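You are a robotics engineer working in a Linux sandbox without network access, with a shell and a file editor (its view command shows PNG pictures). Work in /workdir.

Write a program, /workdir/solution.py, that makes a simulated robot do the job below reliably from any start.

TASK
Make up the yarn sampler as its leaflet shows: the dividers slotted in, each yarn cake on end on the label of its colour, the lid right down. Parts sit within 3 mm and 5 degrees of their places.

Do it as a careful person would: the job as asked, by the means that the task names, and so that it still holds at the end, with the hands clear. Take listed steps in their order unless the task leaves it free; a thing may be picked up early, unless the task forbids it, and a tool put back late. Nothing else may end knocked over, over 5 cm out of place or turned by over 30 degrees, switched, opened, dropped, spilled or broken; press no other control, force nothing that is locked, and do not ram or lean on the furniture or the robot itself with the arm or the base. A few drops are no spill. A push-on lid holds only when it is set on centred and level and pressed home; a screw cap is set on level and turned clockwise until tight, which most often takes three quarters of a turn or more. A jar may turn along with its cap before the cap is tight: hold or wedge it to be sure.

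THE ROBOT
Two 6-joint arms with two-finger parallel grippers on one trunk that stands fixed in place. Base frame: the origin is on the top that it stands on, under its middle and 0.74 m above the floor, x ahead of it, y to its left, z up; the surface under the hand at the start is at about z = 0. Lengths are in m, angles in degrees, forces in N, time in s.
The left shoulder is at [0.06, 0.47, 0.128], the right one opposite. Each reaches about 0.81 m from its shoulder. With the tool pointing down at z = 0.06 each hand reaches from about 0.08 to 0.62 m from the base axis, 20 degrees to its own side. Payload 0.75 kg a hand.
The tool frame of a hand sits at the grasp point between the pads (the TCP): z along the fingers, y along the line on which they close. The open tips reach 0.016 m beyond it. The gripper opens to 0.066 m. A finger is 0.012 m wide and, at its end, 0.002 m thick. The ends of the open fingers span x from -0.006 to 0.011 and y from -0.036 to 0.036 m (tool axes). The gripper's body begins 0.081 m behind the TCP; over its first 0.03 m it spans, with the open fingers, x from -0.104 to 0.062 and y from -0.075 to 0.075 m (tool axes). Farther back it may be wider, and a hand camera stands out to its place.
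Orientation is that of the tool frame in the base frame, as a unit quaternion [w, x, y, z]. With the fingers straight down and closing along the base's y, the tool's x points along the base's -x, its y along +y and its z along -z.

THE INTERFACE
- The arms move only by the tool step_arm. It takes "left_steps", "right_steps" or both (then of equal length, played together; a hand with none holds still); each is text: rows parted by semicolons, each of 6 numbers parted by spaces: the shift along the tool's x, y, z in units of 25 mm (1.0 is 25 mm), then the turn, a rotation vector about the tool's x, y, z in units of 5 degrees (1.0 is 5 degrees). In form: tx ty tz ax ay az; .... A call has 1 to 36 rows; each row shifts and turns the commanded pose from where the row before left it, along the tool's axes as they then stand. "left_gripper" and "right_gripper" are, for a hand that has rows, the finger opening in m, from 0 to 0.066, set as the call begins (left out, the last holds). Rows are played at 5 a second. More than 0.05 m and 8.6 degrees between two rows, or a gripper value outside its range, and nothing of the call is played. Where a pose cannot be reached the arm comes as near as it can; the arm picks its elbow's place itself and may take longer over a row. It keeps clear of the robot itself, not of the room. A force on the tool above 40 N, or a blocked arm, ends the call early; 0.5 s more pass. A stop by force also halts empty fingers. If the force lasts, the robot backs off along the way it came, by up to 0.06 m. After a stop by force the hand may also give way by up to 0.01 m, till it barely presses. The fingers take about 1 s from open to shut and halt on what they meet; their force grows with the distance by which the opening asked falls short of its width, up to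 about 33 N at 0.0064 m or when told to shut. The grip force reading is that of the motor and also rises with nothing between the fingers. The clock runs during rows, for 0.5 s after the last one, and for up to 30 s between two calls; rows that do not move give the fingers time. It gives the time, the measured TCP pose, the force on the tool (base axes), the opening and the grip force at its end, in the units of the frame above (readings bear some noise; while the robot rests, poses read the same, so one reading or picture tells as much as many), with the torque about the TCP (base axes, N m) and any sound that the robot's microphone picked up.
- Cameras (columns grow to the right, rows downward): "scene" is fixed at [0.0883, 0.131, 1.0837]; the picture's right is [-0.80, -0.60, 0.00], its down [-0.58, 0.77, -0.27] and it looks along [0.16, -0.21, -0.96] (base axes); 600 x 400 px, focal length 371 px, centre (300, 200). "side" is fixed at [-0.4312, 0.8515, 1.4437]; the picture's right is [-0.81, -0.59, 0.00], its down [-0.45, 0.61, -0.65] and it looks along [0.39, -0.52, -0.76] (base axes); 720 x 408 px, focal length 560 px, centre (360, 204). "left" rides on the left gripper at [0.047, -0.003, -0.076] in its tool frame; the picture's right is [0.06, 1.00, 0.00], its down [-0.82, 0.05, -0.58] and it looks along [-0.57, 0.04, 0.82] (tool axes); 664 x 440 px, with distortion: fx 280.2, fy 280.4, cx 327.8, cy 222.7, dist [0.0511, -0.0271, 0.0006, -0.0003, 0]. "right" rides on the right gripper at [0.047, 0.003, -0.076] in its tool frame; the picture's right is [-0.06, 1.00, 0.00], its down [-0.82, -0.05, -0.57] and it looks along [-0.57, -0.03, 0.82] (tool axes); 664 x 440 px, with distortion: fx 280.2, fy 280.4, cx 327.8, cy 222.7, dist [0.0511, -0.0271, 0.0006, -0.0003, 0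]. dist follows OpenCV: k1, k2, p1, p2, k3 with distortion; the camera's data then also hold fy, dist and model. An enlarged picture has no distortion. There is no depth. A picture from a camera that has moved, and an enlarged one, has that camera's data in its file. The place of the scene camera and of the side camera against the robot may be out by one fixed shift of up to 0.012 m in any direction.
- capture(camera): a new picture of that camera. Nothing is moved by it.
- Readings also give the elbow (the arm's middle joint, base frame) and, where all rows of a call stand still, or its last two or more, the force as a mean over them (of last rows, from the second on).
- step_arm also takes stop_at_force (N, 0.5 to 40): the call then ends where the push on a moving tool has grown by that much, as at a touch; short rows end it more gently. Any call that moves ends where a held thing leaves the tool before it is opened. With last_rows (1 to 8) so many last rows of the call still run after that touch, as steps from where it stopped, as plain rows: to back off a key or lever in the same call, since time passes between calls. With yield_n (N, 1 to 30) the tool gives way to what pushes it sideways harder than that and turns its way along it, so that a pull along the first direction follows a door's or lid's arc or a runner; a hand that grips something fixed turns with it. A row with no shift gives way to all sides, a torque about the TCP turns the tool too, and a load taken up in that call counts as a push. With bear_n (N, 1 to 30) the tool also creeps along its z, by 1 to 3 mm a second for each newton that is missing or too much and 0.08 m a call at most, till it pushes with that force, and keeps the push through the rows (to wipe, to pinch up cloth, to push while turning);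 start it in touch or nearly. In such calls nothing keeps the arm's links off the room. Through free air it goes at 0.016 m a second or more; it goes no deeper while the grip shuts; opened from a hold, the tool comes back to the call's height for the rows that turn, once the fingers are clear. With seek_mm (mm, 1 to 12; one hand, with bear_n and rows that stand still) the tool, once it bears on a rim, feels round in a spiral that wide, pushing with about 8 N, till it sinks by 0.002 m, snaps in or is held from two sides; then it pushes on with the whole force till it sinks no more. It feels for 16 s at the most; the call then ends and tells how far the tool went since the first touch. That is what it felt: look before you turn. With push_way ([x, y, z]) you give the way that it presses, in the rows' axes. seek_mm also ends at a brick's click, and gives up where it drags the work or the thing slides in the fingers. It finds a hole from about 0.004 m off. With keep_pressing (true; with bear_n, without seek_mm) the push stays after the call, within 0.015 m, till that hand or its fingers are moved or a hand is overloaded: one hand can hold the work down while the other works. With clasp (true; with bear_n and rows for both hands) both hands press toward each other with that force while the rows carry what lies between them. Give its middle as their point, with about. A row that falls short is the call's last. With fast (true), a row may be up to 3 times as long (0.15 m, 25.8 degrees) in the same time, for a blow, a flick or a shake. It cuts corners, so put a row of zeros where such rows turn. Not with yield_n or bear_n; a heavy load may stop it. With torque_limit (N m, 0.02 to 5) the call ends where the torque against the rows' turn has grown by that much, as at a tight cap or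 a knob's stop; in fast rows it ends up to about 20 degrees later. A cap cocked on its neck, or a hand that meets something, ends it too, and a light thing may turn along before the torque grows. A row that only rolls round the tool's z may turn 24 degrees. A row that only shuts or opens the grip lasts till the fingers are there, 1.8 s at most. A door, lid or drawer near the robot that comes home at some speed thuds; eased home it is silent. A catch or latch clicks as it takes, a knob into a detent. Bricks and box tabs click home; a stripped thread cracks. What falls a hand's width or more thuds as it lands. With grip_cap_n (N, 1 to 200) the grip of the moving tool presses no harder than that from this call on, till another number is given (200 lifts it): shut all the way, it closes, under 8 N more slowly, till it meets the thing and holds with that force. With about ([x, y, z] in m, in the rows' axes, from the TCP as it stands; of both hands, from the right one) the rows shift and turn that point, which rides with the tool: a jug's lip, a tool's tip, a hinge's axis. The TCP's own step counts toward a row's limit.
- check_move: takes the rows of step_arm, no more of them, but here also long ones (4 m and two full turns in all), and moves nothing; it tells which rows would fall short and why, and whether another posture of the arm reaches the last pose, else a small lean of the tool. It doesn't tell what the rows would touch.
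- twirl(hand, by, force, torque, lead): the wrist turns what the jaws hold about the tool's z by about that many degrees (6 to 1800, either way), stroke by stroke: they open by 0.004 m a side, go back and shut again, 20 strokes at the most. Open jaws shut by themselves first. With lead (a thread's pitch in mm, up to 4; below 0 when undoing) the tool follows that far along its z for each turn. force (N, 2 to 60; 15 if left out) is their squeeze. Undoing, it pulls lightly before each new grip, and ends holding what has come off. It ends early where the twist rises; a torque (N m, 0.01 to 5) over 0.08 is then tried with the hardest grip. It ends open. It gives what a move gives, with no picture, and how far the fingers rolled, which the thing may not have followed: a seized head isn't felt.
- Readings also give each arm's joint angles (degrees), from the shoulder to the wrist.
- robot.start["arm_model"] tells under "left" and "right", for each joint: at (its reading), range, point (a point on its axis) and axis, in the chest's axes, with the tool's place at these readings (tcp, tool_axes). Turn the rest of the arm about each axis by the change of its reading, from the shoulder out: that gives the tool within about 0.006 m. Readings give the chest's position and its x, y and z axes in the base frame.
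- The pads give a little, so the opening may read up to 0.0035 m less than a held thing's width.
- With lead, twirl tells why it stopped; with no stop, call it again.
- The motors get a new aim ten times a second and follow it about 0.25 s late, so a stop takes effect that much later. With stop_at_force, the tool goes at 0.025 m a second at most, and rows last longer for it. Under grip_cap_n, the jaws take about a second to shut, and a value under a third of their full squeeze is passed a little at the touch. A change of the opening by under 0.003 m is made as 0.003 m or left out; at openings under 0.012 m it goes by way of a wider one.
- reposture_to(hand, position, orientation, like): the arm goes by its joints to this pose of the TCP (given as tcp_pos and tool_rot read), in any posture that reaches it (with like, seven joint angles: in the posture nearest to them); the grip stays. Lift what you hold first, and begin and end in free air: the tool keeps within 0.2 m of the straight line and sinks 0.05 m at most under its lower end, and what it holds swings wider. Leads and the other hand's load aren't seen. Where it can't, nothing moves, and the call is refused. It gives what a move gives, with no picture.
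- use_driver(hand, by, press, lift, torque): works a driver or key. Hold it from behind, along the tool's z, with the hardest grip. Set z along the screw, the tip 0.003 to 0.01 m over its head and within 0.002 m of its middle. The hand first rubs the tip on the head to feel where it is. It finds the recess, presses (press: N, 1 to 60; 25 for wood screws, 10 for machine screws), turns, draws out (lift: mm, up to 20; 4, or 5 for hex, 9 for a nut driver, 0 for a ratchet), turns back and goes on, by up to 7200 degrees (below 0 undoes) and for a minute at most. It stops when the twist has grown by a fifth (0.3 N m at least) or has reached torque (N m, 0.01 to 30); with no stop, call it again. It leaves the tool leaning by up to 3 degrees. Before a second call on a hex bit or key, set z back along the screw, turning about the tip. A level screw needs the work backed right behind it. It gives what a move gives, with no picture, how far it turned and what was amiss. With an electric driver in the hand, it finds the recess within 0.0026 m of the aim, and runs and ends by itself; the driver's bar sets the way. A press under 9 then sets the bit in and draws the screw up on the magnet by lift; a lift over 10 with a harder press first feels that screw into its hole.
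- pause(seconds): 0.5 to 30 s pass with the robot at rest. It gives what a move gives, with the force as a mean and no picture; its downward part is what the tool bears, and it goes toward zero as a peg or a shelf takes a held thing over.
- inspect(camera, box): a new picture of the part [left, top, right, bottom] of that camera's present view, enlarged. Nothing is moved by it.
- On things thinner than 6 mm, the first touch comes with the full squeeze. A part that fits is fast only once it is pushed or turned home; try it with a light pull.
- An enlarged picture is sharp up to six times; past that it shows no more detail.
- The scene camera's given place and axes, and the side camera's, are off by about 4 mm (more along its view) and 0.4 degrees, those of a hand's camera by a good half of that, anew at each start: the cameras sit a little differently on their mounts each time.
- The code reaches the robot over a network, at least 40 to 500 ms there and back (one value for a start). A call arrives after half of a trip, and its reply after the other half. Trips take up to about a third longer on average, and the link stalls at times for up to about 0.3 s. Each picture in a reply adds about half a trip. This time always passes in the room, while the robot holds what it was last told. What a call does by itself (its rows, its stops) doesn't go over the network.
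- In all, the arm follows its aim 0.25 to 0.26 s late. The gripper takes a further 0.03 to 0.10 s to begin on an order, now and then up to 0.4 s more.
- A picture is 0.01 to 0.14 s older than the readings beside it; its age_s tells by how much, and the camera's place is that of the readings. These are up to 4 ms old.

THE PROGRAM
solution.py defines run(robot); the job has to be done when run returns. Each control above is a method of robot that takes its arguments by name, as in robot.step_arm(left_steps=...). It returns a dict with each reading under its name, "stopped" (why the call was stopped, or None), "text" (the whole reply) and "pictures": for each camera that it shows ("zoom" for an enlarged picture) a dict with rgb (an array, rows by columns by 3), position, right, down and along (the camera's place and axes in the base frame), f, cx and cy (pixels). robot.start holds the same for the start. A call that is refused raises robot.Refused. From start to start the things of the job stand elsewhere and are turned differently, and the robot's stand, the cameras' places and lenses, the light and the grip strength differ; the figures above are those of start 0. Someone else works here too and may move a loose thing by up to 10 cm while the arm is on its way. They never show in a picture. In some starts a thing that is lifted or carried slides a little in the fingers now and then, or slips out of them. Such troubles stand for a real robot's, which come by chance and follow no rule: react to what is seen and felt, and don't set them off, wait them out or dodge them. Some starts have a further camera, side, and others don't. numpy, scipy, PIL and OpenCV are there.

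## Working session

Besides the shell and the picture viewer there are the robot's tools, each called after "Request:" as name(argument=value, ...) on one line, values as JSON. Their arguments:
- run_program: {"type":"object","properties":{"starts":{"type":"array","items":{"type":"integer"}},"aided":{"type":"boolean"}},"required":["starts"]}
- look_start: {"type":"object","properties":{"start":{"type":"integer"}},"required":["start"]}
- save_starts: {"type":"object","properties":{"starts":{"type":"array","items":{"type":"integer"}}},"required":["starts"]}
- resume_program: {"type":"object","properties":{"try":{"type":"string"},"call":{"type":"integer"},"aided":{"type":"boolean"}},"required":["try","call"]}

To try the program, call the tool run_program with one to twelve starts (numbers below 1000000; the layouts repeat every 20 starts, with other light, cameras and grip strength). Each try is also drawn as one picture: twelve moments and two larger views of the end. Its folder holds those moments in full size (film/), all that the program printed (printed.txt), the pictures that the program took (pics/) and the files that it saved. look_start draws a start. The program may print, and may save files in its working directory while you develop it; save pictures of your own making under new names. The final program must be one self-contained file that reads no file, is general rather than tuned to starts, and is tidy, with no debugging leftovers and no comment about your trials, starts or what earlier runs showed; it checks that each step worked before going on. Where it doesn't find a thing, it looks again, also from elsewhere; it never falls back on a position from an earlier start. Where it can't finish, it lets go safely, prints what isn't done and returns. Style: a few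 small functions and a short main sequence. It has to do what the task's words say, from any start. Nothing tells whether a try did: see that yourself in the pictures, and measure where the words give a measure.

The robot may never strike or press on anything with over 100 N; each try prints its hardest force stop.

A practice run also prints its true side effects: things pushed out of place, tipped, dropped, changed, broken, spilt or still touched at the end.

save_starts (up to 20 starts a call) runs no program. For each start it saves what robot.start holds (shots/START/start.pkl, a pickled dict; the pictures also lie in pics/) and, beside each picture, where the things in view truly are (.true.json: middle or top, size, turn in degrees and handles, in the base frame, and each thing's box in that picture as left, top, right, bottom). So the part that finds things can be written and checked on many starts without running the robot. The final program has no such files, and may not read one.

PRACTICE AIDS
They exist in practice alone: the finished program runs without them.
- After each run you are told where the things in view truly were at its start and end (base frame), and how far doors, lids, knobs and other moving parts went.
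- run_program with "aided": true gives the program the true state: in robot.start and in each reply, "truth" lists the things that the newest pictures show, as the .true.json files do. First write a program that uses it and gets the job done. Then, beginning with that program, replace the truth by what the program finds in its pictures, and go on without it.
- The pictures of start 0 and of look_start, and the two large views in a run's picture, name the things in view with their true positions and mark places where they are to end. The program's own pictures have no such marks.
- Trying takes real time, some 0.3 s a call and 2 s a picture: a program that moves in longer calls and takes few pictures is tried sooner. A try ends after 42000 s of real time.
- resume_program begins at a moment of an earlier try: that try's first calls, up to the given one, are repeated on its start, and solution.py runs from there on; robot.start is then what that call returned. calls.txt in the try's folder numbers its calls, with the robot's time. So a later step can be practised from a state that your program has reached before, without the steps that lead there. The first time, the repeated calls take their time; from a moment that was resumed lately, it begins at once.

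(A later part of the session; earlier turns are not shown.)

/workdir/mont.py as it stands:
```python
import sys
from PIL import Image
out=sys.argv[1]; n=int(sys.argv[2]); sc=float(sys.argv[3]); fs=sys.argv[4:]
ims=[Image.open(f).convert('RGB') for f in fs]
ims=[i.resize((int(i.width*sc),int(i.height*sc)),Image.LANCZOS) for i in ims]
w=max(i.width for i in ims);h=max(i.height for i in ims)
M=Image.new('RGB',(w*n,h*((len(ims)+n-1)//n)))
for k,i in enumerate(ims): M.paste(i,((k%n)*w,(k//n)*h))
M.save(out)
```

```bash
cd /workdir; head -1 runs/003_start19/printed.txt; grep -E '^right [0-9]' runs/003_start19/printed.txt | head -36; ls runs/003_start19/pics; python3 mont.py v/a.png 2 1 runs/003_start19/pics/00[1-9]*.png
```

```text
/workdir/runs/003_start19 ['Refused', 'start']
right 0.9 [ 0.3864 -0.4364  0.3034] err [-0.2 -0.1  0. ] [0. 0. 0.] [-2.2, -0.3, -1.2] None []
right 2.1 [ 0.3864 -0.4364  0.3034] err [-0.2 -0.1  0.1] [0. 0. 0.] [-2.3, -0.3, -2.1] None []
right 6.0 [ 0.335 -0.044  0.12 ] err [-0.2 -3.6 -2. ] [-1.15 -0.23  0.  ] [-5.7, -9.6, -2.3] None []
right 7.7 [ 0.335 -0.044  0.12 ] err [ 0.3 -2.9 -2.1] [-1.15 -0.23  0.  ] [-5.6, -9.9, -2.3] None []
right 9.8 [ 0.335 -0.044  0.12 ] err [ 0.4 -2.6 -2. ] [-1.15 -0.34  0.  ] [-5.3, -8.1, -2.5] None []
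right 11.0 [ 0.336 -0.044  0.12 ] err [-0.8 -2.4 -2.7] [-1.15 -0.23  0.  ] [-5.9, -9.5, -1.8] None []
right 12.2 [ 0.337 -0.044  0.12 ] err [-1.2 -1.8 -2.5] [-1.15 -0.34  0.  ] [-6.1, -9.5, -2.1] None []
right 13.3 [ 0.338 -0.044  0.12 ] err [-1.7 -0.8 -2. ] [-1.15 -0.34  0.  ] [-6.5, -10.2, -1.9] None []
right 14.3 [ 0.339 -0.044  0.12 ] err [-2.1 -0.4 -2.4] [-1.15 -0.34  0.  ] [-6.8, -9.3, -2.0] None []
right 15.4 [ 0.341 -0.044  0.12 ] err [-2.2 -0.5 -3. ] [-1.15 -0.34  0.  ] [-6.6, -10.5, -2.6] None []
right 16.6 [ 0.345 -0.044  0.12 ] err [-2.4  0.3 -2.8] [-1.15 -0.34  0.  ] [-7.7, -10.6, -2.3] None []
right 17.7 [ 0.344 -0.044  0.12 ] err [-1.2  0.4 -2.7] [-1.15 -0.34  0.  ] [-5.1, -7.2, -1.0] None []
right 18.8 [ 0.343 -0.044  0.12 ] err [-0.1  0.9 -2.9] [-1.03 -0.34  0.  ] [0.0, 1.8, 1.7] None []
right 19.9 [ 0.342 -0.044  0.12 ] err [ 1.  1. -3.] [-0.92 -0.34  0.  ] [1.0, 1.9, 2.1] None []
right 21.0 [ 0.341 -0.044  0.12 ] err [ 2.   1.  -3.2] [-0.92 -0.34  0.  ] [0.0, 1.1, 1.5] None []
right 22.1 [ 0.339 -0.044  0.12 ] err [ 3.7  0.1 -5.9] [-1.15 -0.34  0.  ] [4.2, 5.9, 2.7] None []
right 23.2 [ 0.335 -0.044  0.12 ] err [  5.2  -1.7 -12.1] [-1.72  0.11 -0.23] [8.0, 9.4, 1.0] None []
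right 24.2 [ 0.331 -0.044  0.12 ] err [  4.8  -1.9 -12.4] [-1.83  0.23 -0.23] [7.9, 11.8, 0.2] None []
right 25.3 [ 0.335 -0.044  0.12 ] err [  0.5  -2.3 -12.3] [-1.95  0.23 -0.23] [1.0, 0.0, -2.7] None []
right 26.4 [ 0.335 -0.043  0.12 ] err [  0.5  -3.5 -12.2] [-1.95  0.34 -0.23] [-1.1, -2.4, -3.0] None []
right 27.4 [ 0.335 -0.042  0.12 ] err [ 1.3 -3.4 -9.4] [-1.72  0.11 -0.23] [-2.7, -4.6, -4.0] None []
right 28.5 [ 0.335 -0.041  0.12 ] err [ 1.8 -3.3 -6.9] [-1.49 -0.11 -0.23] [-4.8, -6.4, -2.3] None []
right 29.6 [ 0.335 -0.04   0.12 ] err [ 2.5 -3.4 -4.9] [-1.26 -0.23 -0.23] [-6.8, -8.6, -3.0] None []
right 30.7 [ 0.335 -0.038  0.12 ] err [ 3.5 -3.8 -3.6] [-1.15 -0.23 -0.23] [-6.0, -10.5, -2.8] None []
right 31.8 [ 0.335 -0.034  0.12 ] err [ 4.9 -4.9 -4.6] [-1.15 -0.23 -0.23] [-5.2, -10.3, -3.1] None []
right 32.9 [ 0.335 -0.035  0.12 ] err [ 5.2 -3.1 -4.1] [-1.15 -0.23 -0.23] [0.6, -0.2, 1.0] None []
right 34.0 [ 0.335 -0.036  0.12 ] err [ 5.4 -1.6 -4.3] [-1.15 -0.46 -0.23] [4.1, 5.2, 2.0] None []
right 35.0 [ 0.335 -0.037  0.12 ] err [ 4.3 -2.1 -8.4] [-1.38 -0.23 -0.23] [5.6, 8.0, 1.0] None []
right 36.2 [ 0.335 -0.038  0.12 ] err [ 4.2 -1.1 -8.5] [-1.38 -0.23 -0.23] [4.2, 6.8, 0.9] None []
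right 37.3 [ 0.335 -0.04   0.12 ] err [  2.8  -1.1 -12.6] [-1.83  0.11 -0.23] [7.7, 11.0, 1.0] None []
right 38.5 [ 0.335 -0.044  0.12 ] err [  1.2   0.4 -13. ] [-1.83  0.11 -0.23] [7.1, 11.8, 0.1] None []
right 39.5 [ 0.335 -0.048  0.12 ] err [ -0.6   1.4 -12.9] [-1.83  0.11 -0.11] [6.2, 12.7, 0.0] None []
right 40.7 [ 0.335 -0.044  0.12 ] err [ 0.2 -1.5 -8.4] [-1.6   0.   -0.11] [-3.3, -6.4, -2.4] None []
right 41.8 [ 0.335 -0.044  0.121] err [ 0.4 -1.4 -9. ] [-1.6   0.   -0.11] [-2.7, -3.8, -2.7] None []
right 42.8 [ 0.335 -0.044  0.122] err [ 0.7 -1.6 -9.1] [-1.6   0.   -0.11] [-4.0, -6.1, -3.6] None []
right 43.9 [ 0.335 -0.044  0.123] err [ 0.8 -1.5 -9.8] [-1.6   0.   -0.11] [-0.6, -1.8, -1.2] None []
000_left.json
000_left.png
000_right.json
000_right.png
000_scene.json
000_scene.png
000_side.json
000_side.png
005_right.json
005_right.png
059_right.json
059_right.png
```

View /workdir/v/a.png

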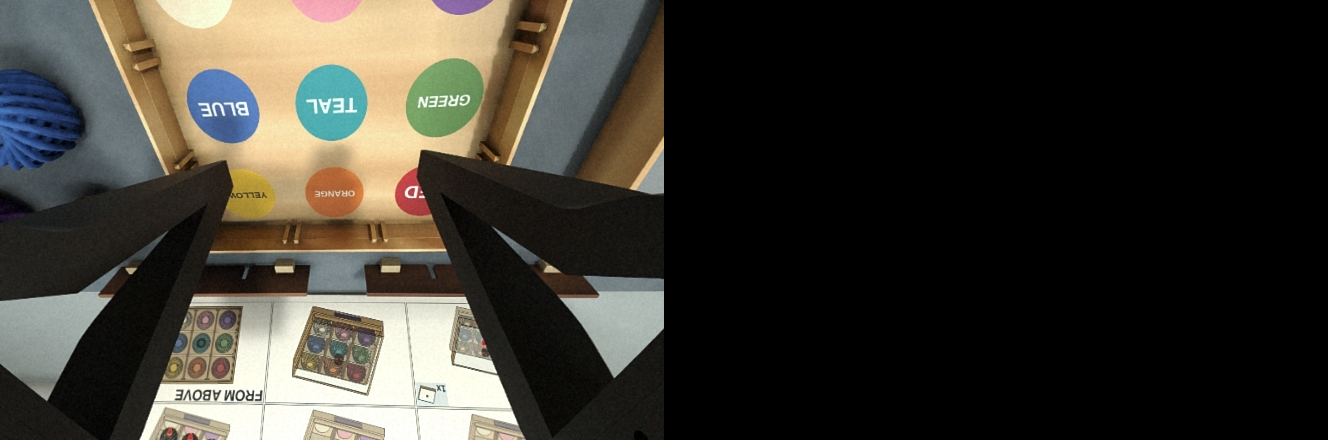

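```bash
cd /workdir; cat > lib0.py <<'E'
import numpy as np, pickle, os, sys
from scipy.spatial.transform import Rotation as Rot
def R_of(q): return Rot.from_quat([q[1],q[2],q[3],q[0]]).as_matrix()
DOWN=np.diag([-1.,1,-1])
def Rz(a): return Rot.from_euler('z',a,degrees=True).as_matrix()
def Ry(a): return Rot.from_euler('y',a,degrees=True).as_matrix()
def Rx(a): return Rot.from_euler('x',a,degrees=True).as_matrix()
def rows(p0,R0,p1,R1,vs=0.03,va=7):
    rv=Rot.from_matrix(R0.T@R1).as_rotvec()
    n=int(max(1,np.ceil(np.linalg.norm(p1-p0)/vs),np.ceil(np.degrees(np.linalg.norm(rv))/va)))
    out=[];R=R0
    for i in range(n):
        t=R.T@(p1-p0)/n
        out.append(' '.join('%.5f'%v for v in [*(t/0.025),*(np.degrees(rv)/n/5)]))
        R=R@Rot.from_rotvec(rv/n).as_matrix()
    return out
class Bot:
    def __init__(s,robot):
        s.r=robot; st=robot.start; s.last=st; s.log=[]; s.shots=[]
        s.cmd={h:[np.array(st[h+'_tcp_pos']),R_of(st[h+'_tool_rot'])] for h in ('left','right')}
    def go(s,h,p,R,still=1,grip=None,**kw):
        p=np.array(p,float)
        rr=rows(*s.cmd[h],p,R)+['0 0 0 0 0 0']*still
        if grip is not None: kw[h+'_gripper']=grip
        r=s.r.step_arm(**{h+'_steps':';'.join(rr)},**kw)
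        s.cmd[h]=[p,R]; s.last=r
        e=np.array(r[h+'_tcp_pos'])-p
        er=np.degrees(Rot.from_matrix(R_of(r[h+'_tool_rot'])@R.T).as_rotvec())
        print(h,r['time_s'],np.round(p,4),'err',np.round(e*1000,1),np.round(er,2),r[h+'_contact_force'],r['stopped'])
        s.log.append((h,p,R,{k:v for k,v in r.items() if k!='pictures'}))
        return r
    def shot(s,h,box=None,tag=''):
        r=s.r.inspect(camera=h,box=box) if box else s.r.capture(camera=h)
        pic=list(r['pictures'].values())[0]
        s.shots.append(dict(pic=pic,cam=h,tag=tag,read={k:v for k,v in s.last.items() if k!='pictures'},cmd=s.cmd.get(h),box=box,truth=r.get('truth')))
        return pic
    def zoom_at(s,h,pic,P,z=4,tag=''):
        d=np.array(P)-pic['position']; u=pic['cx']+pic['f']*(d@pic['right'])/(d@pic['along']); v=pic['cy']+pic['f']*(d@pic['down'])/(d@pic['along'])
        H,W=pic['rgb'].shape[:2]; w,hh=W/z/2,H/z/2
        u=np.clip(u,w,W-w); v=np.clip(v,hh,H-hh)
        return s.shot(h,[int(u-w),int(v-hh),int(u+w),int(v+hh)],tag)
    def save(s):
        pickle.dump(dict(log=s.log,shots=s.shots,model=s.r.start['arm_model']),open('data.pkl','wb'))
E
cat lib0.py > solution.py; cat >> solution.py <<'E'
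def run(robot):
    b=Bot(robot); h='right'
    try:
        for w in (0.05,0.025,0.012,0.004,0.0,0.066):
            b.go(h,*b.cmd[h],still=6,grip=w); b.shot(h,tag='fingers')
        # cakes
        b.go(h,[0.30,-0.30,0.15],DOWN); b.shot(h,tag='cakes')
        b.go(h,[0.36,-0.044,0.2],DOWN); b.shot(h,tag='box')
        b.go(h,[0.30,-0.044,0.2],DOWN); b.shot(h,tag='box')
        b.go(h,[0.30,-0.044,0.14],Ry(20)@DOWN); b.shot(h,tag='box')
        b.go(h,[0.30,-0.044,0.10],DOWN); p=b.shot(h,tag='box')
        b.zoom_at(h,p,[0.305,0.05,0.03],4,'rib'); b.zoom_at(h,p,[0.425,-0.012,0.03],6,'rib')
        b.go(h,[0.365,-0.044,0.08],DOWN); p=b.shot(h,tag='box')
        b.zoom_at(h,p,[0.425,-0.012,0.03],4,'rib'); b.zoom_at(h,p,[0.475,0.038,0.02],5,'notch')
        b.go(h,[0.335,-0.044,0.12],Rz(45)@DOWN); b.shot(h,tag='box')
        b.go(h,[0.335,-0.044,0.12],Rz(90)@DOWN); b.shot(h,tag='box')
        b.go(h,[0.305,-0.044,0.08],Rz(90)@DOWN); p=b.shot(h,tag='box')
        b.zoom_at(h,p,[0.305,0.05,0.03],4,'rib')
        b.go(h,[0.335,-0.044,0.16],Rz(90)@DOWN); b.shot(h,tag='box')
        b.go(h,[0.335,-0.07,0.14],Rz(135)@DOWN); b.shot(h,tag='box')
        b.go(h,[0.28,-0.1,0.12],Rz(180)@DOWN); p=b.shot(h,tag='box')
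        b.zoom_at(h,p,[0.198,-0.124,0.035],4,'notch')
        b.go(h,[0.335,-0.07,0.14],Rz(90)@DOWN)
        b.go(h,[0.335,-0.07,0.14],Rz(0)@DOWN); b.shot(h,tag='box')
        b.go(h,[0.335,-0.12,0.10],Rz(-90)@DOWN); p=b.shot(h,tag='box')
        b.zoom_at(h,p,[0.333,-0.219,0.035],2.5,'cake')
        b.go(h,[0.24,-0.1,0.09],Ry(-25)@DOWN); p=b.shot(h,tag='box')
        b.go(h,[0.33,-0.35,0.2],DOWN)
        h='left'
        for w in (0.025,0.004,0.066):
            b.go(h,*b.cmd[h],still=6,grip=w); b.shot(h,tag='fingers')
        b.go(h,[0.335,0.221,0.18],DOWN); b.shot(h,tag='lid')
        b.go(h,[0.26,0.221,0.11],Ry(-25)@DOWN); p=b.shot(h,tag='lid')
        b.zoom_at(h,p,[0.335,0.221,0.06],5,'knob')
        b.go(h,[0.335,0.15,0.14],Rz(-90)@DOWN); b.shot(h,tag='box')
        b.go(h,[0.335,0.0,0.13],Rx(-15)@Rz(-90)@DOWN); b.shot(h,tag='box')
        b.go(h,[0.305,-0.044,0.10],Rx(-15)@Rz(-90)@DOWN); b.shot(h,tag='box')
        b.go(h,[0.335,-0.012,0.10],Rx(-5)@DOWN); b.shot(h,tag='box')
    finally:
        b.save()
E
```

```text
(no output)
```

Request:
run_program(starts=[19])

```text
start 19: the program ran to its end; ended at 106 s after 70 calls; force stops 0; side effects: none; picture: runs/004_start19/film.png
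truly, at the start (base frame, m): pale divider middle [0.198, 0.068, 0.027], turned -90.0 degrees; dark divider middle [0.475, 0.068, 0.027], turned -90.0 degrees; pale divider middle [0.198, -0.156, 0.027], turned -90.0 degrees; dark divider middle [0.475, -0.156, 0.027], turned -90.0 degrees; sample cake middle [0.333, -0.383, 0.033], turned -90.0 degrees; sample cake middle [0.415, -0.219, 0.033], turned -50.0 degrees; sample cake middle [0.251, -0.301, 0.033], turned -10.0 degrees; sample cake middle [0.415, -0.383, 0.033], turned 30.0 degrees; sample cake middle [0.251, -0.219, 0.033], turned 70.0 degrees; sample cake middle [0.333, -0.219, 0.033], turned 110.0 degrees; sample cake middle [0.415, -0.301, 0.033], turned 150.0 degrees; sample cake middle [0.251, -0.383, 0.033], turned -170.0 degrees; sample cake middle [0.333, -0.301, 0.033], turned -130.0 degrees; sampler lid middle [0.335, 0.221, 0.041], turned -90.0 degrees; yellow baby jumper middle [0.622, 0.741, 0.029], its own corners (two of the hem, then the upper outer ends) [[0.58, 0.812, 0.006], [0.688, 0.631, 0.009], [0.673, 0.771, 0.008], [0.665, 0.769, 0.005]], the middle of its top edge [0.659, 0.798, 0.019], 21% lying open; finishing basket middle [0.625, 0.725, 0.04], turned -90.0 degrees
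truly, at the end (base frame, m): pale divider middle [0.198, 0.068, 0.027], turned -90.0 degrees; dark divider middle [0.475, 0.068, 0.027], turned -90.0 degrees; pale divider middle [0.198, -0.156, 0.027], turned -90.0 degrees; dark divider middle [0.475, -0.156, 0.027], turned -90.0 degrees; sample cake middle [0.333, -0.383, 0.033], turned -90.0 degrees; sample cake middle [0.415, -0.219, 0.033], turned -50.0 degrees; sample cake middle [0.251, -0.301, 0.033], turned -10.0 degrees; sample cake middle [0.415, -0.383, 0.033], turned 30.0 degrees; sample cake middle [0.251, -0.219, 0.033], turned 70.0 degrees; sample cake middle [0.333, -0.219, 0.033], turned 110.0 degrees; sample cake middle [0.415, -0.301, 0.033], turned 150.0 degrees; sample cake middle [0.251, -0.383, 0.033], turned -170.0 degrees; sample cake middle [0.333, -0.301, 0.033], turned -130.0 degrees; sampler lid middle [0.335, 0.221, 0.041], turned -90.0 degrees; sampler box middle [0.335, -0.044, 0.028], turned -90.0 degrees; sampler board middle [0.34, -0.044, 0.011], turned -90.0 degrees
] None
right 21.7 [ 0.3  -0.3   0.15] err [ 2.7 -1.   3.5] [ 0.11 -0.46  0.23] [1.5, -0.7, 3.4] None
right 25.1 [ 0.36  -0.044  0.2  ] err [-1.3 -0.5 -2.6] [-1.03  0.    0.11] [-8.3, -12.9, -6.3] None
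right 27.1 [ 0.3   -0.044  0.2  ] err [  2.   3. -14.] [-1.72  0.23  0.23] [8.1, 12.7, 4.0] None
right 29.4 [ 0.3   -0.044  0.14 ] err [-0.9 -1.  -4. ] [-1.08 -0.42 -0.16] [-7.8, -9.0, -1.9] None
right 31.6 [ 0.3   -0.044  0.1  ] err [  4.1  -2.6 -11.6] [-1.49  0.11  0.11] [4.4, 6.4, -0.5] None
right 35.0 [ 0.365 -0.044  0.08 ] err [-0.8 -1.9 -1.3] [-1.15 -0.34  0.11] [-7.1, -8.9, -1.0] None
right 39.1 [ 0.335 -0.044  0.12 ] err [  4.1  -3.5 -13.3] [-1.83  0.23 -0.69] [7.4, 10.8, 1.0] None
right 42.2 [ 0.335 -0.044  0.12 ] err [  2.9  -3.9 -11.3] [-1.78  0.16 -0.65] [1.3, 0.9, -1.3] None
right 44.4 [ 0.305 -0.044  0.08 ] err [  4.7  -2.1 -12.2] [-1.7   0.24 -0.16] [6.2, 10.0, -0.1] None
right 47.0 [ 0.335 -0.044  0.16 ] err [-2.2  0.8 -4.6] [-1.22 -0.24  0.16] [-6.8, -10.9, -3.6] None
right 50.1 [ 0.335 -0.07   0.14 ] err [  1.1   1.2 -12.9] [-1.66  0.19 -0.18] [5.7, 8.5, 0.9] None
right 53.2 [ 0.28 -0.1   0.12] err [ 5.1 -2.4 -9.8] [-1.49 -0.11 -0.57] [5.8, 7.2, -0.2] None
right 58.2 [ 0.335 -0.07   0.14 ] err [-2.5 -1.6 -4.7] [-0.97 -0.16  0.65] [-6.0, -8.2, -2.6] None
right 61.8 [ 0.335 -0.07   0.14 ] err [-0.3 -0.8 -4.9] [-1.15 -0.34  0.92] [-3.3, -4.6, -0.4] None
right 66.0 [ 0.335 -0.12   0.1  ] err [ -2.    0.5 -10.5] [-1.54  0.08  0.97] [5.5, 8.1, -0.5] None
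right 71.2 [ 0.24 -0.1   0.09] err [ 3.9 -2.9 -8.4] [-1.41 -0.54 -0.55] [2.5, 7.2, -0.9] None
right 74.8 [ 0.33 -0.35  0.2 ] err [-0.4  0.4 -3.4] [-0.57  0.    0.34] [-6.2, -1.3, -3.3] None
left 77.7 [0.3967 0.4707 0.2967] err [0.4 0.1 0.2] [0. 0. 0.] [2.3, 0.2, 0.7] None
left 80.8 [0.3967 0.4707 0.2967] err [0.4 0.1 0.2] [0. 0. 0.] [0.7, -1.2, 0.4] None
left 84.4 [0.3967 0.4707 0.2967] err [0.3 0.1 0.2] [0. 0. 0.] [0.6, 0.5, 0.5] None
left 88.1 [0.335 0.221 0.18 ] err [-0.9  2.  -0.4] [ 0.46 -0.11  0.  ] [-2.1, 1.6, -0.1] None
left 90.6 [0.26  0.221 0.11 ] err [ 2.5  1.1 -3. ] [ 1.22 -0.18 -0.2 ] [2.8, -6.3, 0.1] None
left 95.6 [0.335 0.15  0.14 ] err [-2.3  2.3 -1.9] [ 0.89 -0.24 -0.  ] [-5.0, 5.4, -1.4] None
left 98.4 [0.335 0.    0.13 ] err [ 2.2  5.4 -6. ] [ 1.59 -0.42 -0.11] [-5.1, 9.2, -2.6] None
left 100.7 [ 0.305 -0.044  0.1  ] err [-0.4  4.7 -8.2] [ 1.6  -0.43 -0.19] [-5.5, 10.8, -0.7] None
left 105.0 [ 0.335 -0.012  0.1  ] err [-0.5  2.7 -5.5] [ 1.1  -0.6  -0.66] [-4.2, 6.7, -1.3] None
```

```bash
cd /workdir; cat > shots.py <<'E'
import sys,pickle,cv2,numpy as np
run=sys.argv[1]; n=int(sys.argv[2]); sc=float(sys.argv[3]); sel=sys.argv[4:]
import glob
D=pickle.load(open(glob.glob(f'runs/{run}*/data.pkl')[0],'rb'))['shots']
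idx=[]
for s in sel:
    if s[0].isdigit():
        a=s.split('-'); idx+=list(range(int(a[0]),int(a[-1])+1))
    else: idx+=[i for i,d in enumerate(D) if s in d['tag']]
ims=[]
for i in idx:
    im=cv2.resize(D[i]['pic']['rgb'],None,fx=sc,fy=sc,interpolation=cv2.INTER_AREA if sc<1 else cv2.INTER_CUBIC).copy()
    cv2.putText(im,f"{i} {D[i]['tag']}",(4,16),0,0.5,(255,0,255),1); ims.append(im)
h=max(i.shape[0] for i in ims);w=max(i.shape[1] for i in ims)
M=np.zeros((h*((len(ims)+n-1)//n),w*n,3),np.uint8)
for k,i in enumerate(ims): M[(k//n)*h:(k//n)*h+i.shape[0],(k%n)*w:(k%n)*w+i.shape[1]]=i
cv2.imwrite('v/a.png',M[...,::-1]); print(idx)
E
python3 shots.py 004 3 0.9 rib notch cake knob
```

```text
[11, 12, 14, 19, 15, 23, 6, 26, 33]
```

View /workdir/v/a.png

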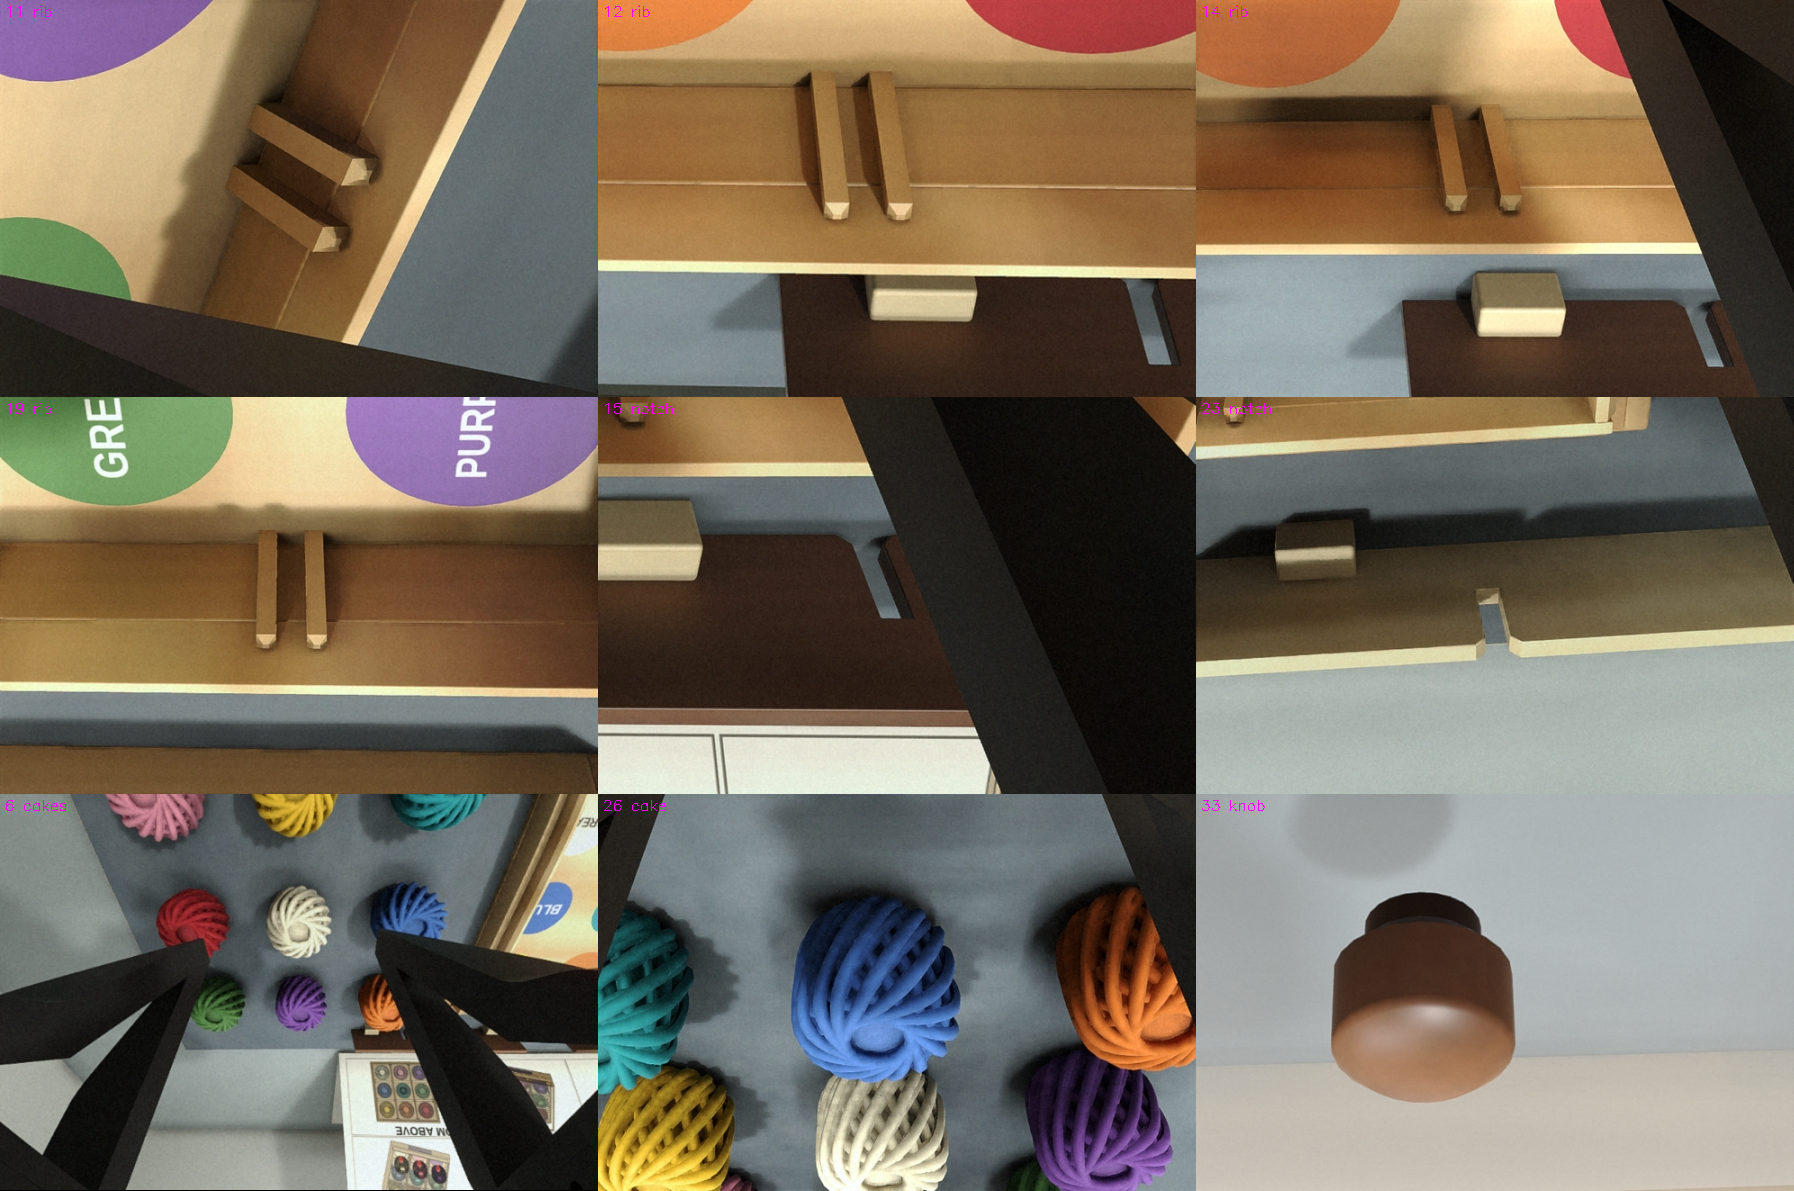

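```bash
cd /workdir; python3 shots.py 004 3 0.8 1 3 4 7 9 13 16 18 22 25 27 31 32 35 36
```

```text
[1, 3, 4, 7, 9, 13, 16, 18, 22, 25, 27, 31, 32, 35, 36]
```

View /workdir/v/a.png

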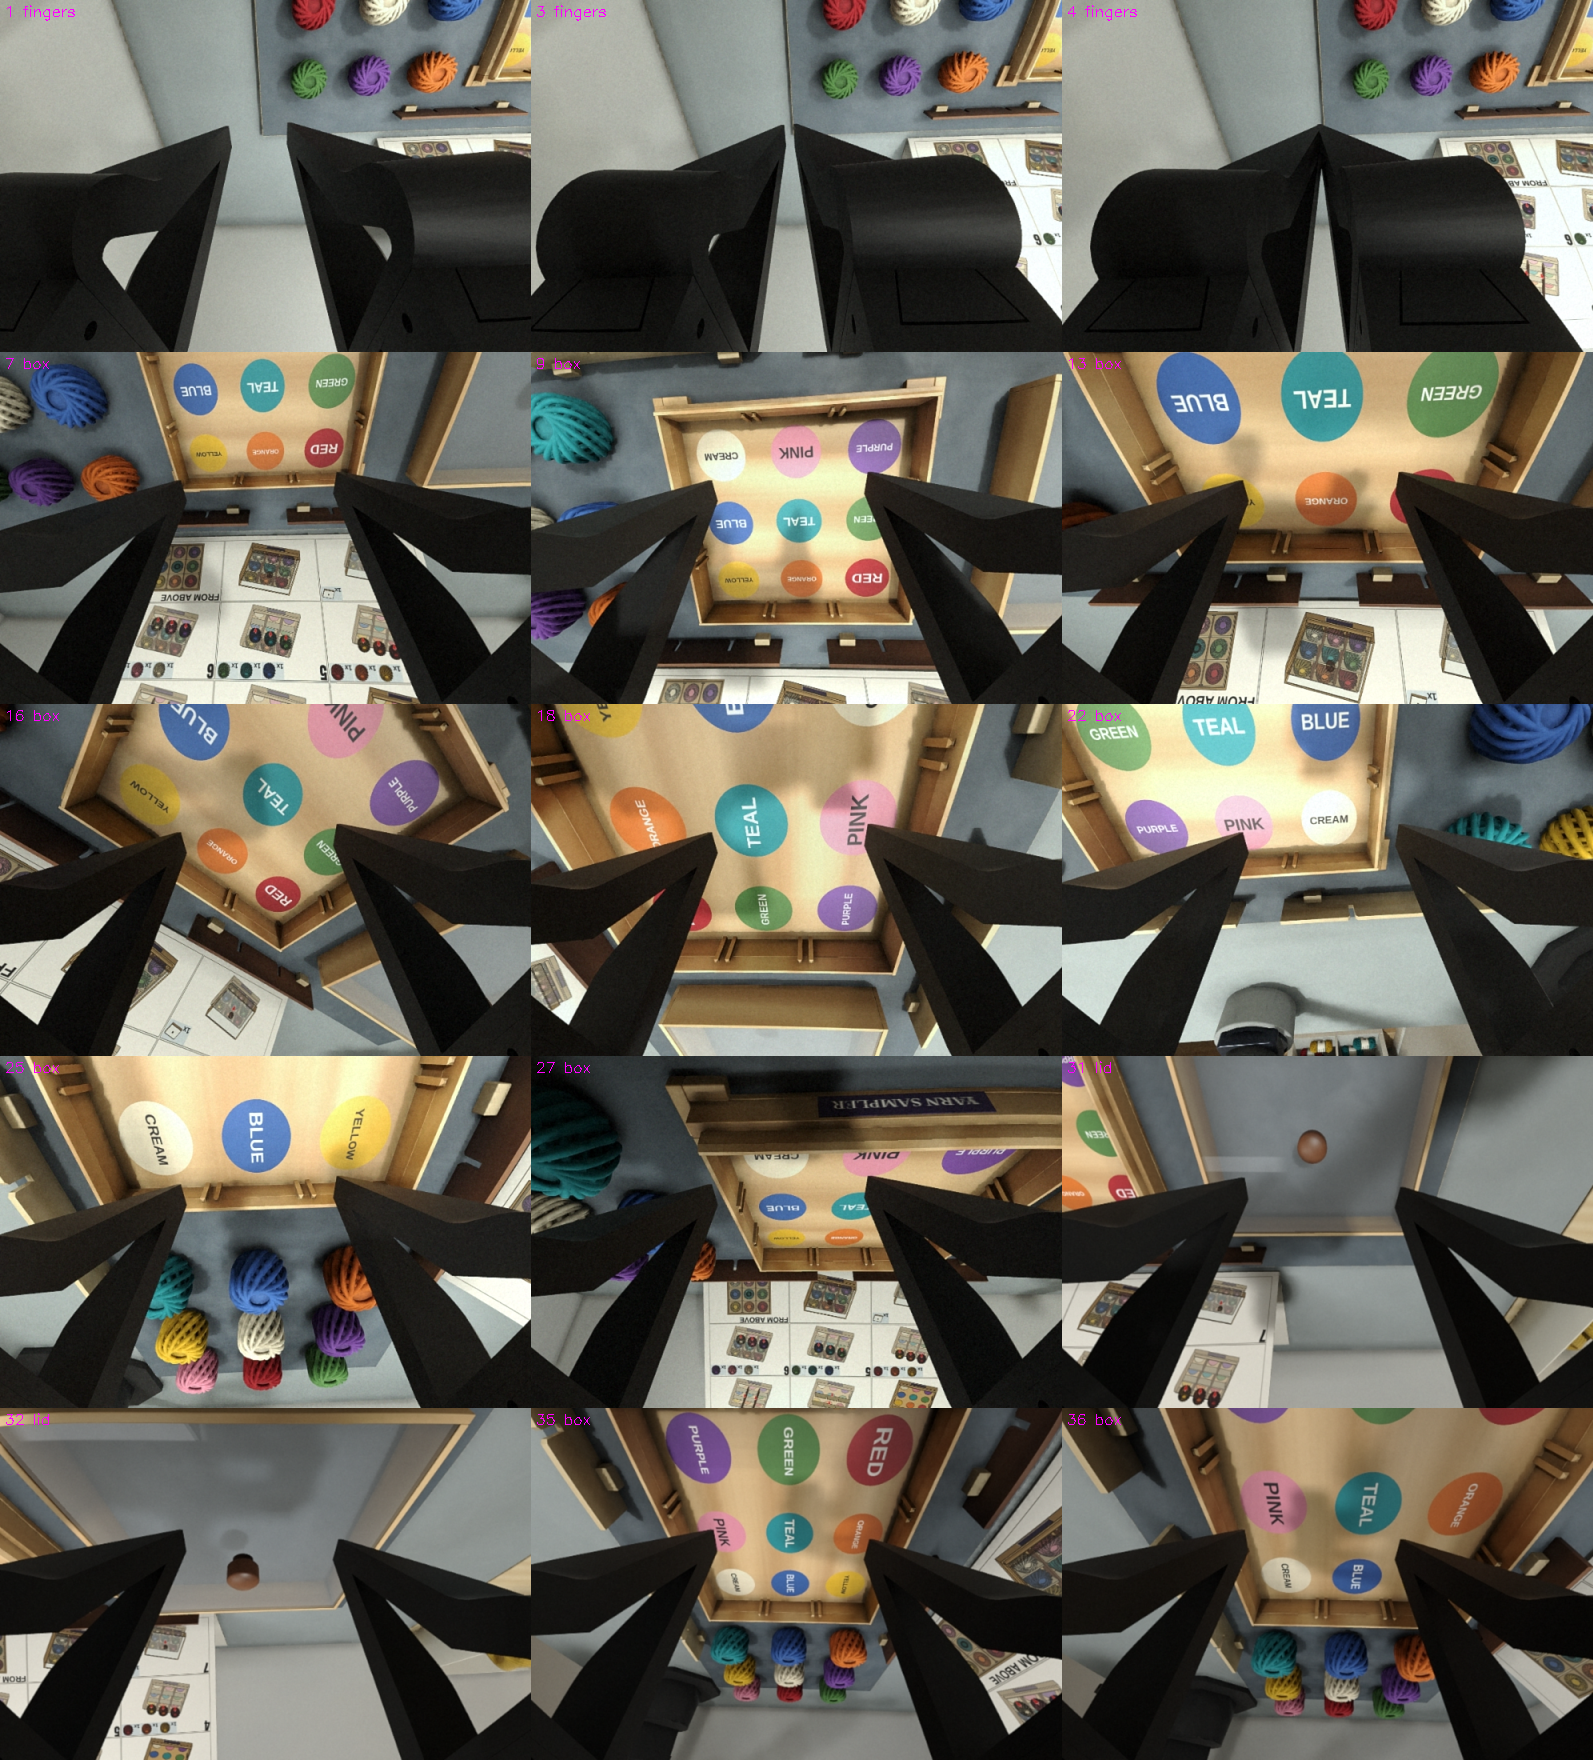

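```bash
cd /workdir; cat > vis0.py <<'E'
import numpy as np, cv2, pickle, glob
from scipy.spatial.transform import Rotation as Rot
from scipy.optimize import least_squares
from scipy.ndimage import map_coordinates, gaussian_filter
def load(run): return pickle.load(open(glob.glob(f'runs/{run}*/data.pkl')[0],'rb'))
def R_of(q): return Rot.from_quat([q[1],q[2],q[3],q[0]]).as_matrix()
class Cam:
    def __init__(s,pic):
        s.rgb=pic['rgb']; s.C=np.array(pic['position'],float)
        u,_,v=np.linalg.svd(np.array([pic['right'],pic['down'],pic['along']]).T); s.R=u@v
        s.f=np.array([pic['f'],pic.get('fy',pic['f'])]); s.c=np.array([pic['cx'],pic['cy']])-0.5
        s.k=np.array(pic.get('dist',np.zeros(5)),float)
    def moved(s,x):
        import copy; c=copy.copy(s); c.C=s.C+x[:3]; c.R=Rot.from_rotvec(x[3:6]).as_matrix()@s.R; return c
    def proj(s,P):
        d=(np.asarray(P)-s.C)@s.R; z=np.maximum(d[...,2],1e-3); x=d[...,0]/z; y=d[...,1]/z
        r2=np.minimum(x*x+y*y,2.4); k=s.k; g=1+k[0]*r2+k[1]*r2*r2
        return np.stack([x*g+2*k[2]*x*y+k[3]*(r2+2*x*x), y*g+k[2]*(r2+2*y*y)+2*k[3]*x*y],-1)*s.f+s.c
    def rays(s,uv):
        n=(np.asarray(uv,float).reshape(-1,2)-s.c)/s.f
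        n=cv2.undistortPoints(n.reshape(-1,1,2),np.eye(3),s.k).reshape(-1,2)
        return np.c_[n,np.ones(len(n))]@s.R.T
    def onz(s,uv,z):
        r=s.rays(uv); return s.C+r*((z-s.C[2])/r[:,2])[:,None]
def sample(img,uv):
    m=uv.astype(np.float32); sh=m.shape[:-1]; m=m.reshape(sh[0],-1,2)
    return cv2.remap(img,m[...,0],m[...,1],cv2.INTER_LINEAR,borderMode=cv2.BORDER_REPLICATE).reshape(*sh,-1)
def edges(cam,img,P,T,rad,minv=45):
    uv=cam.proj(P); t=cam.proj(P+T*1e-4)-uv; t/=np.linalg.norm(t,axis=1)[:,None]+1e-12; n=np.c_[t[:,1],-t[:,0]]
    s=np.arange(-rad-1.5,rad+1.51,0.5)
    prof=sum(sample(img,uv[:,None]+s[None,:,None]*n[:,None]+a*t[:,None]) for a in (-1,0,1))/3
    g=np.linalg.norm(prof[:,2:]-prof[:,:-2],axis=2); s=s[1:-1]
    i=np.argmax(g[:,1:-1],1)+1; r=np.arange(len(P))
    a,b,c=g[r,i-1],g[r,i],g[r,i+1]
    off=s[i]+0.5*np.clip(0.5*(a-c)/(a-2*b+c-1e-6),-1,1)
    H,W=img.shape[:2]
    ok=(b>6)&(b>=a)&(b>=c)&(uv[:,0]>3)&(uv[:,0]<W-4)&(uv[:,1]>3)&(uv[:,1]<H-4)&(prof.max(2).min(1)>minv)
    return uv+off[:,None]*n,n,ok
E
cat > ba.py <<'E'
from vis0 import *
D=load('004'); S=D['shots']
X0,Y0=0.335,-0.044
def labels(g):
    px,py,r,z=g[:4]; a=np.linspace(0,2*np.pi,40,endpoint=False); P=[];T=[]
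    for i in (-1,0,1):
        for j in (-1,0,1):
            P.append(np.c_[X0+i*px+r*np.cos(a),Y0+j*py+r*np.sin(a),z+0*a]); T.append(np.c_[-np.sin(a),np.cos(a),0*a])
    return np.vstack(P),np.vstack(T)
g=np.array([0.060,0.064,0.0205,0.014])
cols={(1,1):(180,55,70),(1,0):(240,125,65),(1,-1):(240,195,60),(0,1):(95,150,80),(0,0):(70,170,170),(0,-1):(75,115,185),(-1,1):(140,85,170),(-1,0):(255,165,180),(-1,-1):(250,238,205)}
def coarse(cam,img):
    # discs found by their chroma
    lab=cv2.cvtColor(cam.rgb,cv2.COLOR_RGB2HSV).astype(float)
    hue={(1,1):176,(0,1):55,(0,0):90,(0,-1):109,(-1,1):138,(1,0):10}
    best=None
    a=np.linspace(0,2*np.pi,16,endpoint=False)
    P=[];Hh=[]
    for (i,j),h in hue.items():
        for r in (0.012,0.018):
            P.append(np.c_[X0+i*g[0]+r*np.cos(a),Y0+j*g[1]+r*np.sin(a),g[3]+0*a]); Hh+= [h]*16
    P=np.vstack(P);Hh=np.array(Hh)
    for dx in np.arange(-0.04,0.041,0.002):
        for dy in np.arange(-0.04,0.041,0.002):
            uv=np.round(cam.proj(P-[dx,dy,0])).astype(int); ok=(uv[:,0]>=0)&(uv[:,0]<664)&(uv[:,1]>=0)&(uv[:,1]<440)
            v=lab[uv[ok,1],uv[ok,0]]; sc=((np.abs((v[:,0]-Hh[ok]+90)%180-90)<5)&(v[:,1]>70)&(v[:,2]>70)).sum()
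            if best is None or sc>best[0]: best=(sc,dx,dy)
    return np.array([best[1],best[2],0,0,0,0])
out={}
idx=[i for i,s in enumerate(S) if s['tag']=='box']
cams={i:Cam(S[i]['pic']) for i in idx}; imgs={i:gaussian_filter(S[i]['pic']['rgb'].astype(np.float32),(0.7,0.7,0)) for i in idx}
xs={}
for i in idx:
    x=coarse(cams[i],imgs[i]); P,T=labels(g)
    for rad in (8,8,6,6,4,3,2):
        q,n,ok=edges(cams[i].moved(x),imgs[i],P,T,rad,60)
        f=lambda x:np.r_[((cams[i].moved(x).proj(P)-q)*n).sum(1)[ok],x[3:]*5]
        r=least_squares(f,x,loss='cauchy',f_scale=rad/5); x=r.x
    xs[i]=x
for it in range(2):
    M={i:edges(cams[i].moved(xs[i]),imgs[i],*labels(g),2,60) for i in idx}
    def F(v):
        gg=np.array([v[0],0.064,v[1],0.014]); P,_=labels(gg)
        return np.concatenate([((cams[i].moved(v[2+6*k:8+6*k]).proj(P)-M[i][0])*M[i][1]).sum(1)[M[i][2]] for k,i in enumerate(idx)])
    r=least_squares(F,np.r_[g[0],g[2],np.concatenate([xs[i] for i in idx])],loss='cauchy',f_scale=0.3,x_scale=0.01,max_nfev=30)
    g[0],g[2]=r.x[:2]
    for k,i in enumerate(idx): xs[i]=r.x[2+6*k:8+6*k]
    print(g,np.median(np.abs(r.fun)))
for i in idx:
    c=cams[i].moved(xs[i]); h=S[i]['cam']; rd=S[i]['read']; tcp=np.array(rd[h+'_tcp_pos'])
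    t2=c.C+c.R@cams[i].R.T@(tcp-cams[i].C)
    P,T=labels(g); q,n,ok=M[i]; e=((c.proj(P)-q)*n).sum(1)[ok]
    print(i,h,ok.sum(),'%.2f'%np.median(abs(e)),tcp,'tcp err',np.round((t2-tcp)*1e3,1),'rot',np.round(np.degrees(xs[i][3:]),2),rd[h+'_joint angles'])
pickle.dump((g,xs),open('ba.pkl','wb'))
E
python3 ba.py
```

```text
[0.0600048  0.064      0.02090503 0.014     ] 0.08322214814602777
[0.06000391 0.064      0.02090725 0.014     ] 0.07367019251872005
7 right 233 0.05 [ 0.3587 -0.0445  0.1974] tcp err [ 2.8  4.8 -5. ] rot [-1.01 -2.15  0.3 ] [55.1, 37.6, 0.0, 39.4, -0.6, 103.8, 54.9]
8 right 339 0.08 [ 0.302 -0.041  0.186] tcp err [ 3.   4.7 -5.2] rot [-0.8  -2.29  0.57] [60.8, 29.4, 0.0, 55.7, -0.7, 96.5, 60.5]
9 right 319 0.07 [ 0.2991 -0.045   0.136 ] tcp err [ 2.4  3.7 -8.5] rot [-0.98 -2.19  0.62] [54.5, 36.6, 0.0, 55.2, 15.5, 100.3, 56.0]
10 right 287 0.07 [ 0.3041 -0.0466  0.0884] tcp err [ 3.2  3.9 -5.4] rot [-0.83 -2.21  1.23] [60.3, 30.1, 0.0, 73.4, -0.6, 78.0, 60.3]
13 right 180 0.06 [ 0.3642 -0.0459  0.0787] tcp err [ 3.2  4.  -5. ] rot [-1.1 -2.1  1.1] [54.7, 37.2, 0.0, 62.9, -0.8, 80.6, 54.6]
16 right 264 0.06 [ 0.3391 -0.0475  0.1067] tcp err [ 1.7  5.4 -5.3] rot [-0.94 -2.29  1.02] [56.9, 33.3, 0.0, 64.2, -0.8, 84.1, 12.6]
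17 right 256 0.06 [ 0.3379 -0.0479  0.1087] tcp err [-0.6  5.3 -5.3] rot [-0.94 -2.32  1.03] [57.0, 33.0, 0.0, 64.4, -0.8, 84.2, -32.3]
18 right 234 0.07 [ 0.3097 -0.0461  0.0678] tcp err [-0.6  5.  -5.4] rot [-0.78 -2.24  1.33] [59.8, 32.0, 0.0, 74.2, -0.8, 75.4, -29.9]
20 right 264 0.06 [ 0.3328 -0.0432  0.1554] tcp err [-0.8  5.5 -5.1] rot [-0.85 -2.39  0.72] [57.8, 32.1, 0.0, 57.1, -0.9, 91.7, -32.5]
21 right 300 0.07 [ 0.3361 -0.0688  0.1271] tcp err [-2.2  3.7 -4.9] rot [-0.94 -2.3   0.99] [55.8, 28.3, 0.0, 68.8, -0.8, 84.4, -79.1]
22 right 185 0.07 [ 0.2851 -0.1024  0.1102] tcp err [-1.8  1.1 -5.1] rot [-0.64 -2.27  1.32] [58.9, 17.7, 0.0, 88.9, -1.0, 74.6, -120.2]
24 right 229 0.06 [ 0.3347 -0.0708  0.1351] tcp err [ 3.3  4.4 -4.8] rot [-1.06 -2.2   0.99] [55.9, 26.9, 0.0, 69.6, -0.9, 84.2, 55.0]
25 right 120 0.10 [ 0.333  -0.1195  0.0895] tcp err [ 2.4 -0.9 -4.7] rot [-0.68 -2.    1.43] [52.4, 21.4, 0.0, 87.4, -0.9, 72.5, 141.7]
27 right 215 0.10 [ 0.2439 -0.1029  0.0816] tcp err [ 1.8  7.  -1.5] rot [-0.42 -1.85  2.  ] [75.3, 12.5, 0.0, 106.7, -29.5, 59.1, 90.6]
34 left 333 0.15 [0.3327 0.1523 0.1381] tcp err [ 1.1  3.9 -4.7] rot [ 1.14  1.98 -2.9 ] [49.8, 13.5, 0.0, 89.6, -0.9, 77.4, -40.1]
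35 left 342 0.09 [0.3372 0.0054 0.124 ] tcp err [ 2.2  4.1 -6.1] rot [ 1.29  1.07 -3.17] [56.6, 30.5, 0.0, 66.8, 7.4, 71.5, -35.3]
36 left 225 0.08 [ 0.3046 -0.0393  0.0918] tcp err [ 2.8  4.7 -6.2] rot [ 1.47  0.91 -3.09] [62.3, 36.6, 0.0, 62.4, 6.3, 69.1, -29.7]
37 left 236 0.06 [ 0.3345 -0.0093  0.0945] tcp err [ 3.5  7.3 -5.7] rot [ 1.29  1.45 -3.1 ] [59.7, 40.7, 0.0, 53.7, 1.5, 82.0, 58.7]
```

```bash
cd /workdir; cat > sweep.py <<'E'
from vis0 import *
from scipy.ndimage import maximum_filter
D=load('004'); S=D['shots']; g,xs=pickle.load(open('ba.pkl','rb'))
O=np.array([0.335,-0.044,0])
cams={}
for i,s in enumerate(S):
    j=i
    while S[j]['box']: j-=1
    if j in xs: cams[i]=Cam(s['pic']).moved(xs[j])
G={}
for i in cams:
    im=gaussian_filter(S[i]['pic']['rgb'].astype(np.float32),(0.6,0.6,0))
    gx=cv2.Sobel(im,-1,1,0);gy=cv2.Sobel(im,-1,0,1); gg=np.sqrt((gx**2+gy**2).sum(2))/8
    dark=cv2.erode(im.max(2),np.ones((5,5)))<30
    G[i]=np.minimum(gg,25)*~dark
def sweep(axis,a0,a1,z0,z1,ts,step=0.0001):
    A,Z=np.meshgrid(np.arange(a0,a1,step),np.arange(z1,z0,-step)); tot=0
    for i,c in cams.items():
        if S[i]['box']: continue
        acc=0
        for t in ts:
            P=np.stack([A,t+0*A,Z] if axis==0 else [t+0*A,A,Z],-1)+O
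            uv=c.proj(P).astype(np.float32); acc=acc+cv2.remap(G[i],uv[...,0],uv[...,1],cv2.INTER_LINEAR)
        tot=tot+acc/len(ts)
    pk=np.argwhere((tot==maximum_filter(tot,15))&(tot>0.45*tot.max()))
    print(axis,[(round(A[tuple(p)]*1e3,1),round(Z[tuple(p)]*1e3,1),int(tot[tuple(p)])) for p in sorted(pk,key=lambda p:-tot[tuple(p)])[:8]])
    return (255*tot/tot.max()).astype(np.uint8)
if __name__=='__main__':
    np.set_printoptions(legacy='1.25')
    ts=np.r_[np.linspace(-0.02,0.02,9),np.linspace(0.045,0.07,5),np.linspace(-0.07,-0.045,5)]
    ims=[sweep(0,0.08,0.11,0.005,0.052,ts),sweep(0,-0.11,-0.08,0.005,0.052,ts),sweep(1,0.085,0.115,0.005,0.052,ts),sweep(1,-0.115,-0.085,0.005,0.052,ts)]
    ims.append(sweep(0,0.125,0.155,0.005,0.052,np.r_[np.linspace(0.03,0.15,15),-np.linspace(0.03,0.15,15)]))
    cv2.imwrite('v/a.png',np.hstack(ims))
E
python3 sweep.py
```

```text
0 [(88.2, 42.2, 318), (92.0, 40.8, 306), (90.3, 42.6, 305), (82.4, 15.0, 265), (81.2, 49.7, 198), (80.3, 52.0, 186), (108.0, 22.8, 174), (104.4, 26.5, 173)]
0 [(-80.1, 13.1, 198), (-81.5, 9.5, 194), (-88.7, 41.3, 182), (-88.0, 42.7, 181), (-90.1, 42.8, 178), (-89.6, 44.1, 176), (-97.0, 30.8, 167), (-90.8, 38.3, 166)]
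1 [(85.5, 14.6, 252), (87.2, 11.6, 236), (94.0, 42.5, 226), (98.3, 40.1, 217), (96.2, 42.7, 215), (91.7, 48.0, 189), (100.8, 34.3, 180), (102.9, 31.6, 155)]
1 [(-94.4, 41.9, 242), (-94.0, 13.9, 241), (-96.2, 42.5, 232), (-92.9, 45.6, 224), (-97.2, 39.9, 218), (-97.8, 5.3, 163), (-97.4, 6.1, 163), (-92.4, 49.8, 153)]
0 [(142.8, 39.8, 176), (138.2, 41.0, 160), (150.4, 35.3, 156), (154.9, 31.3, 153), (131.4, 49.8, 130), (137.9, 46.1, 125), (154.8, 41.3, 109), (133.0, 51.9, 105)]
```

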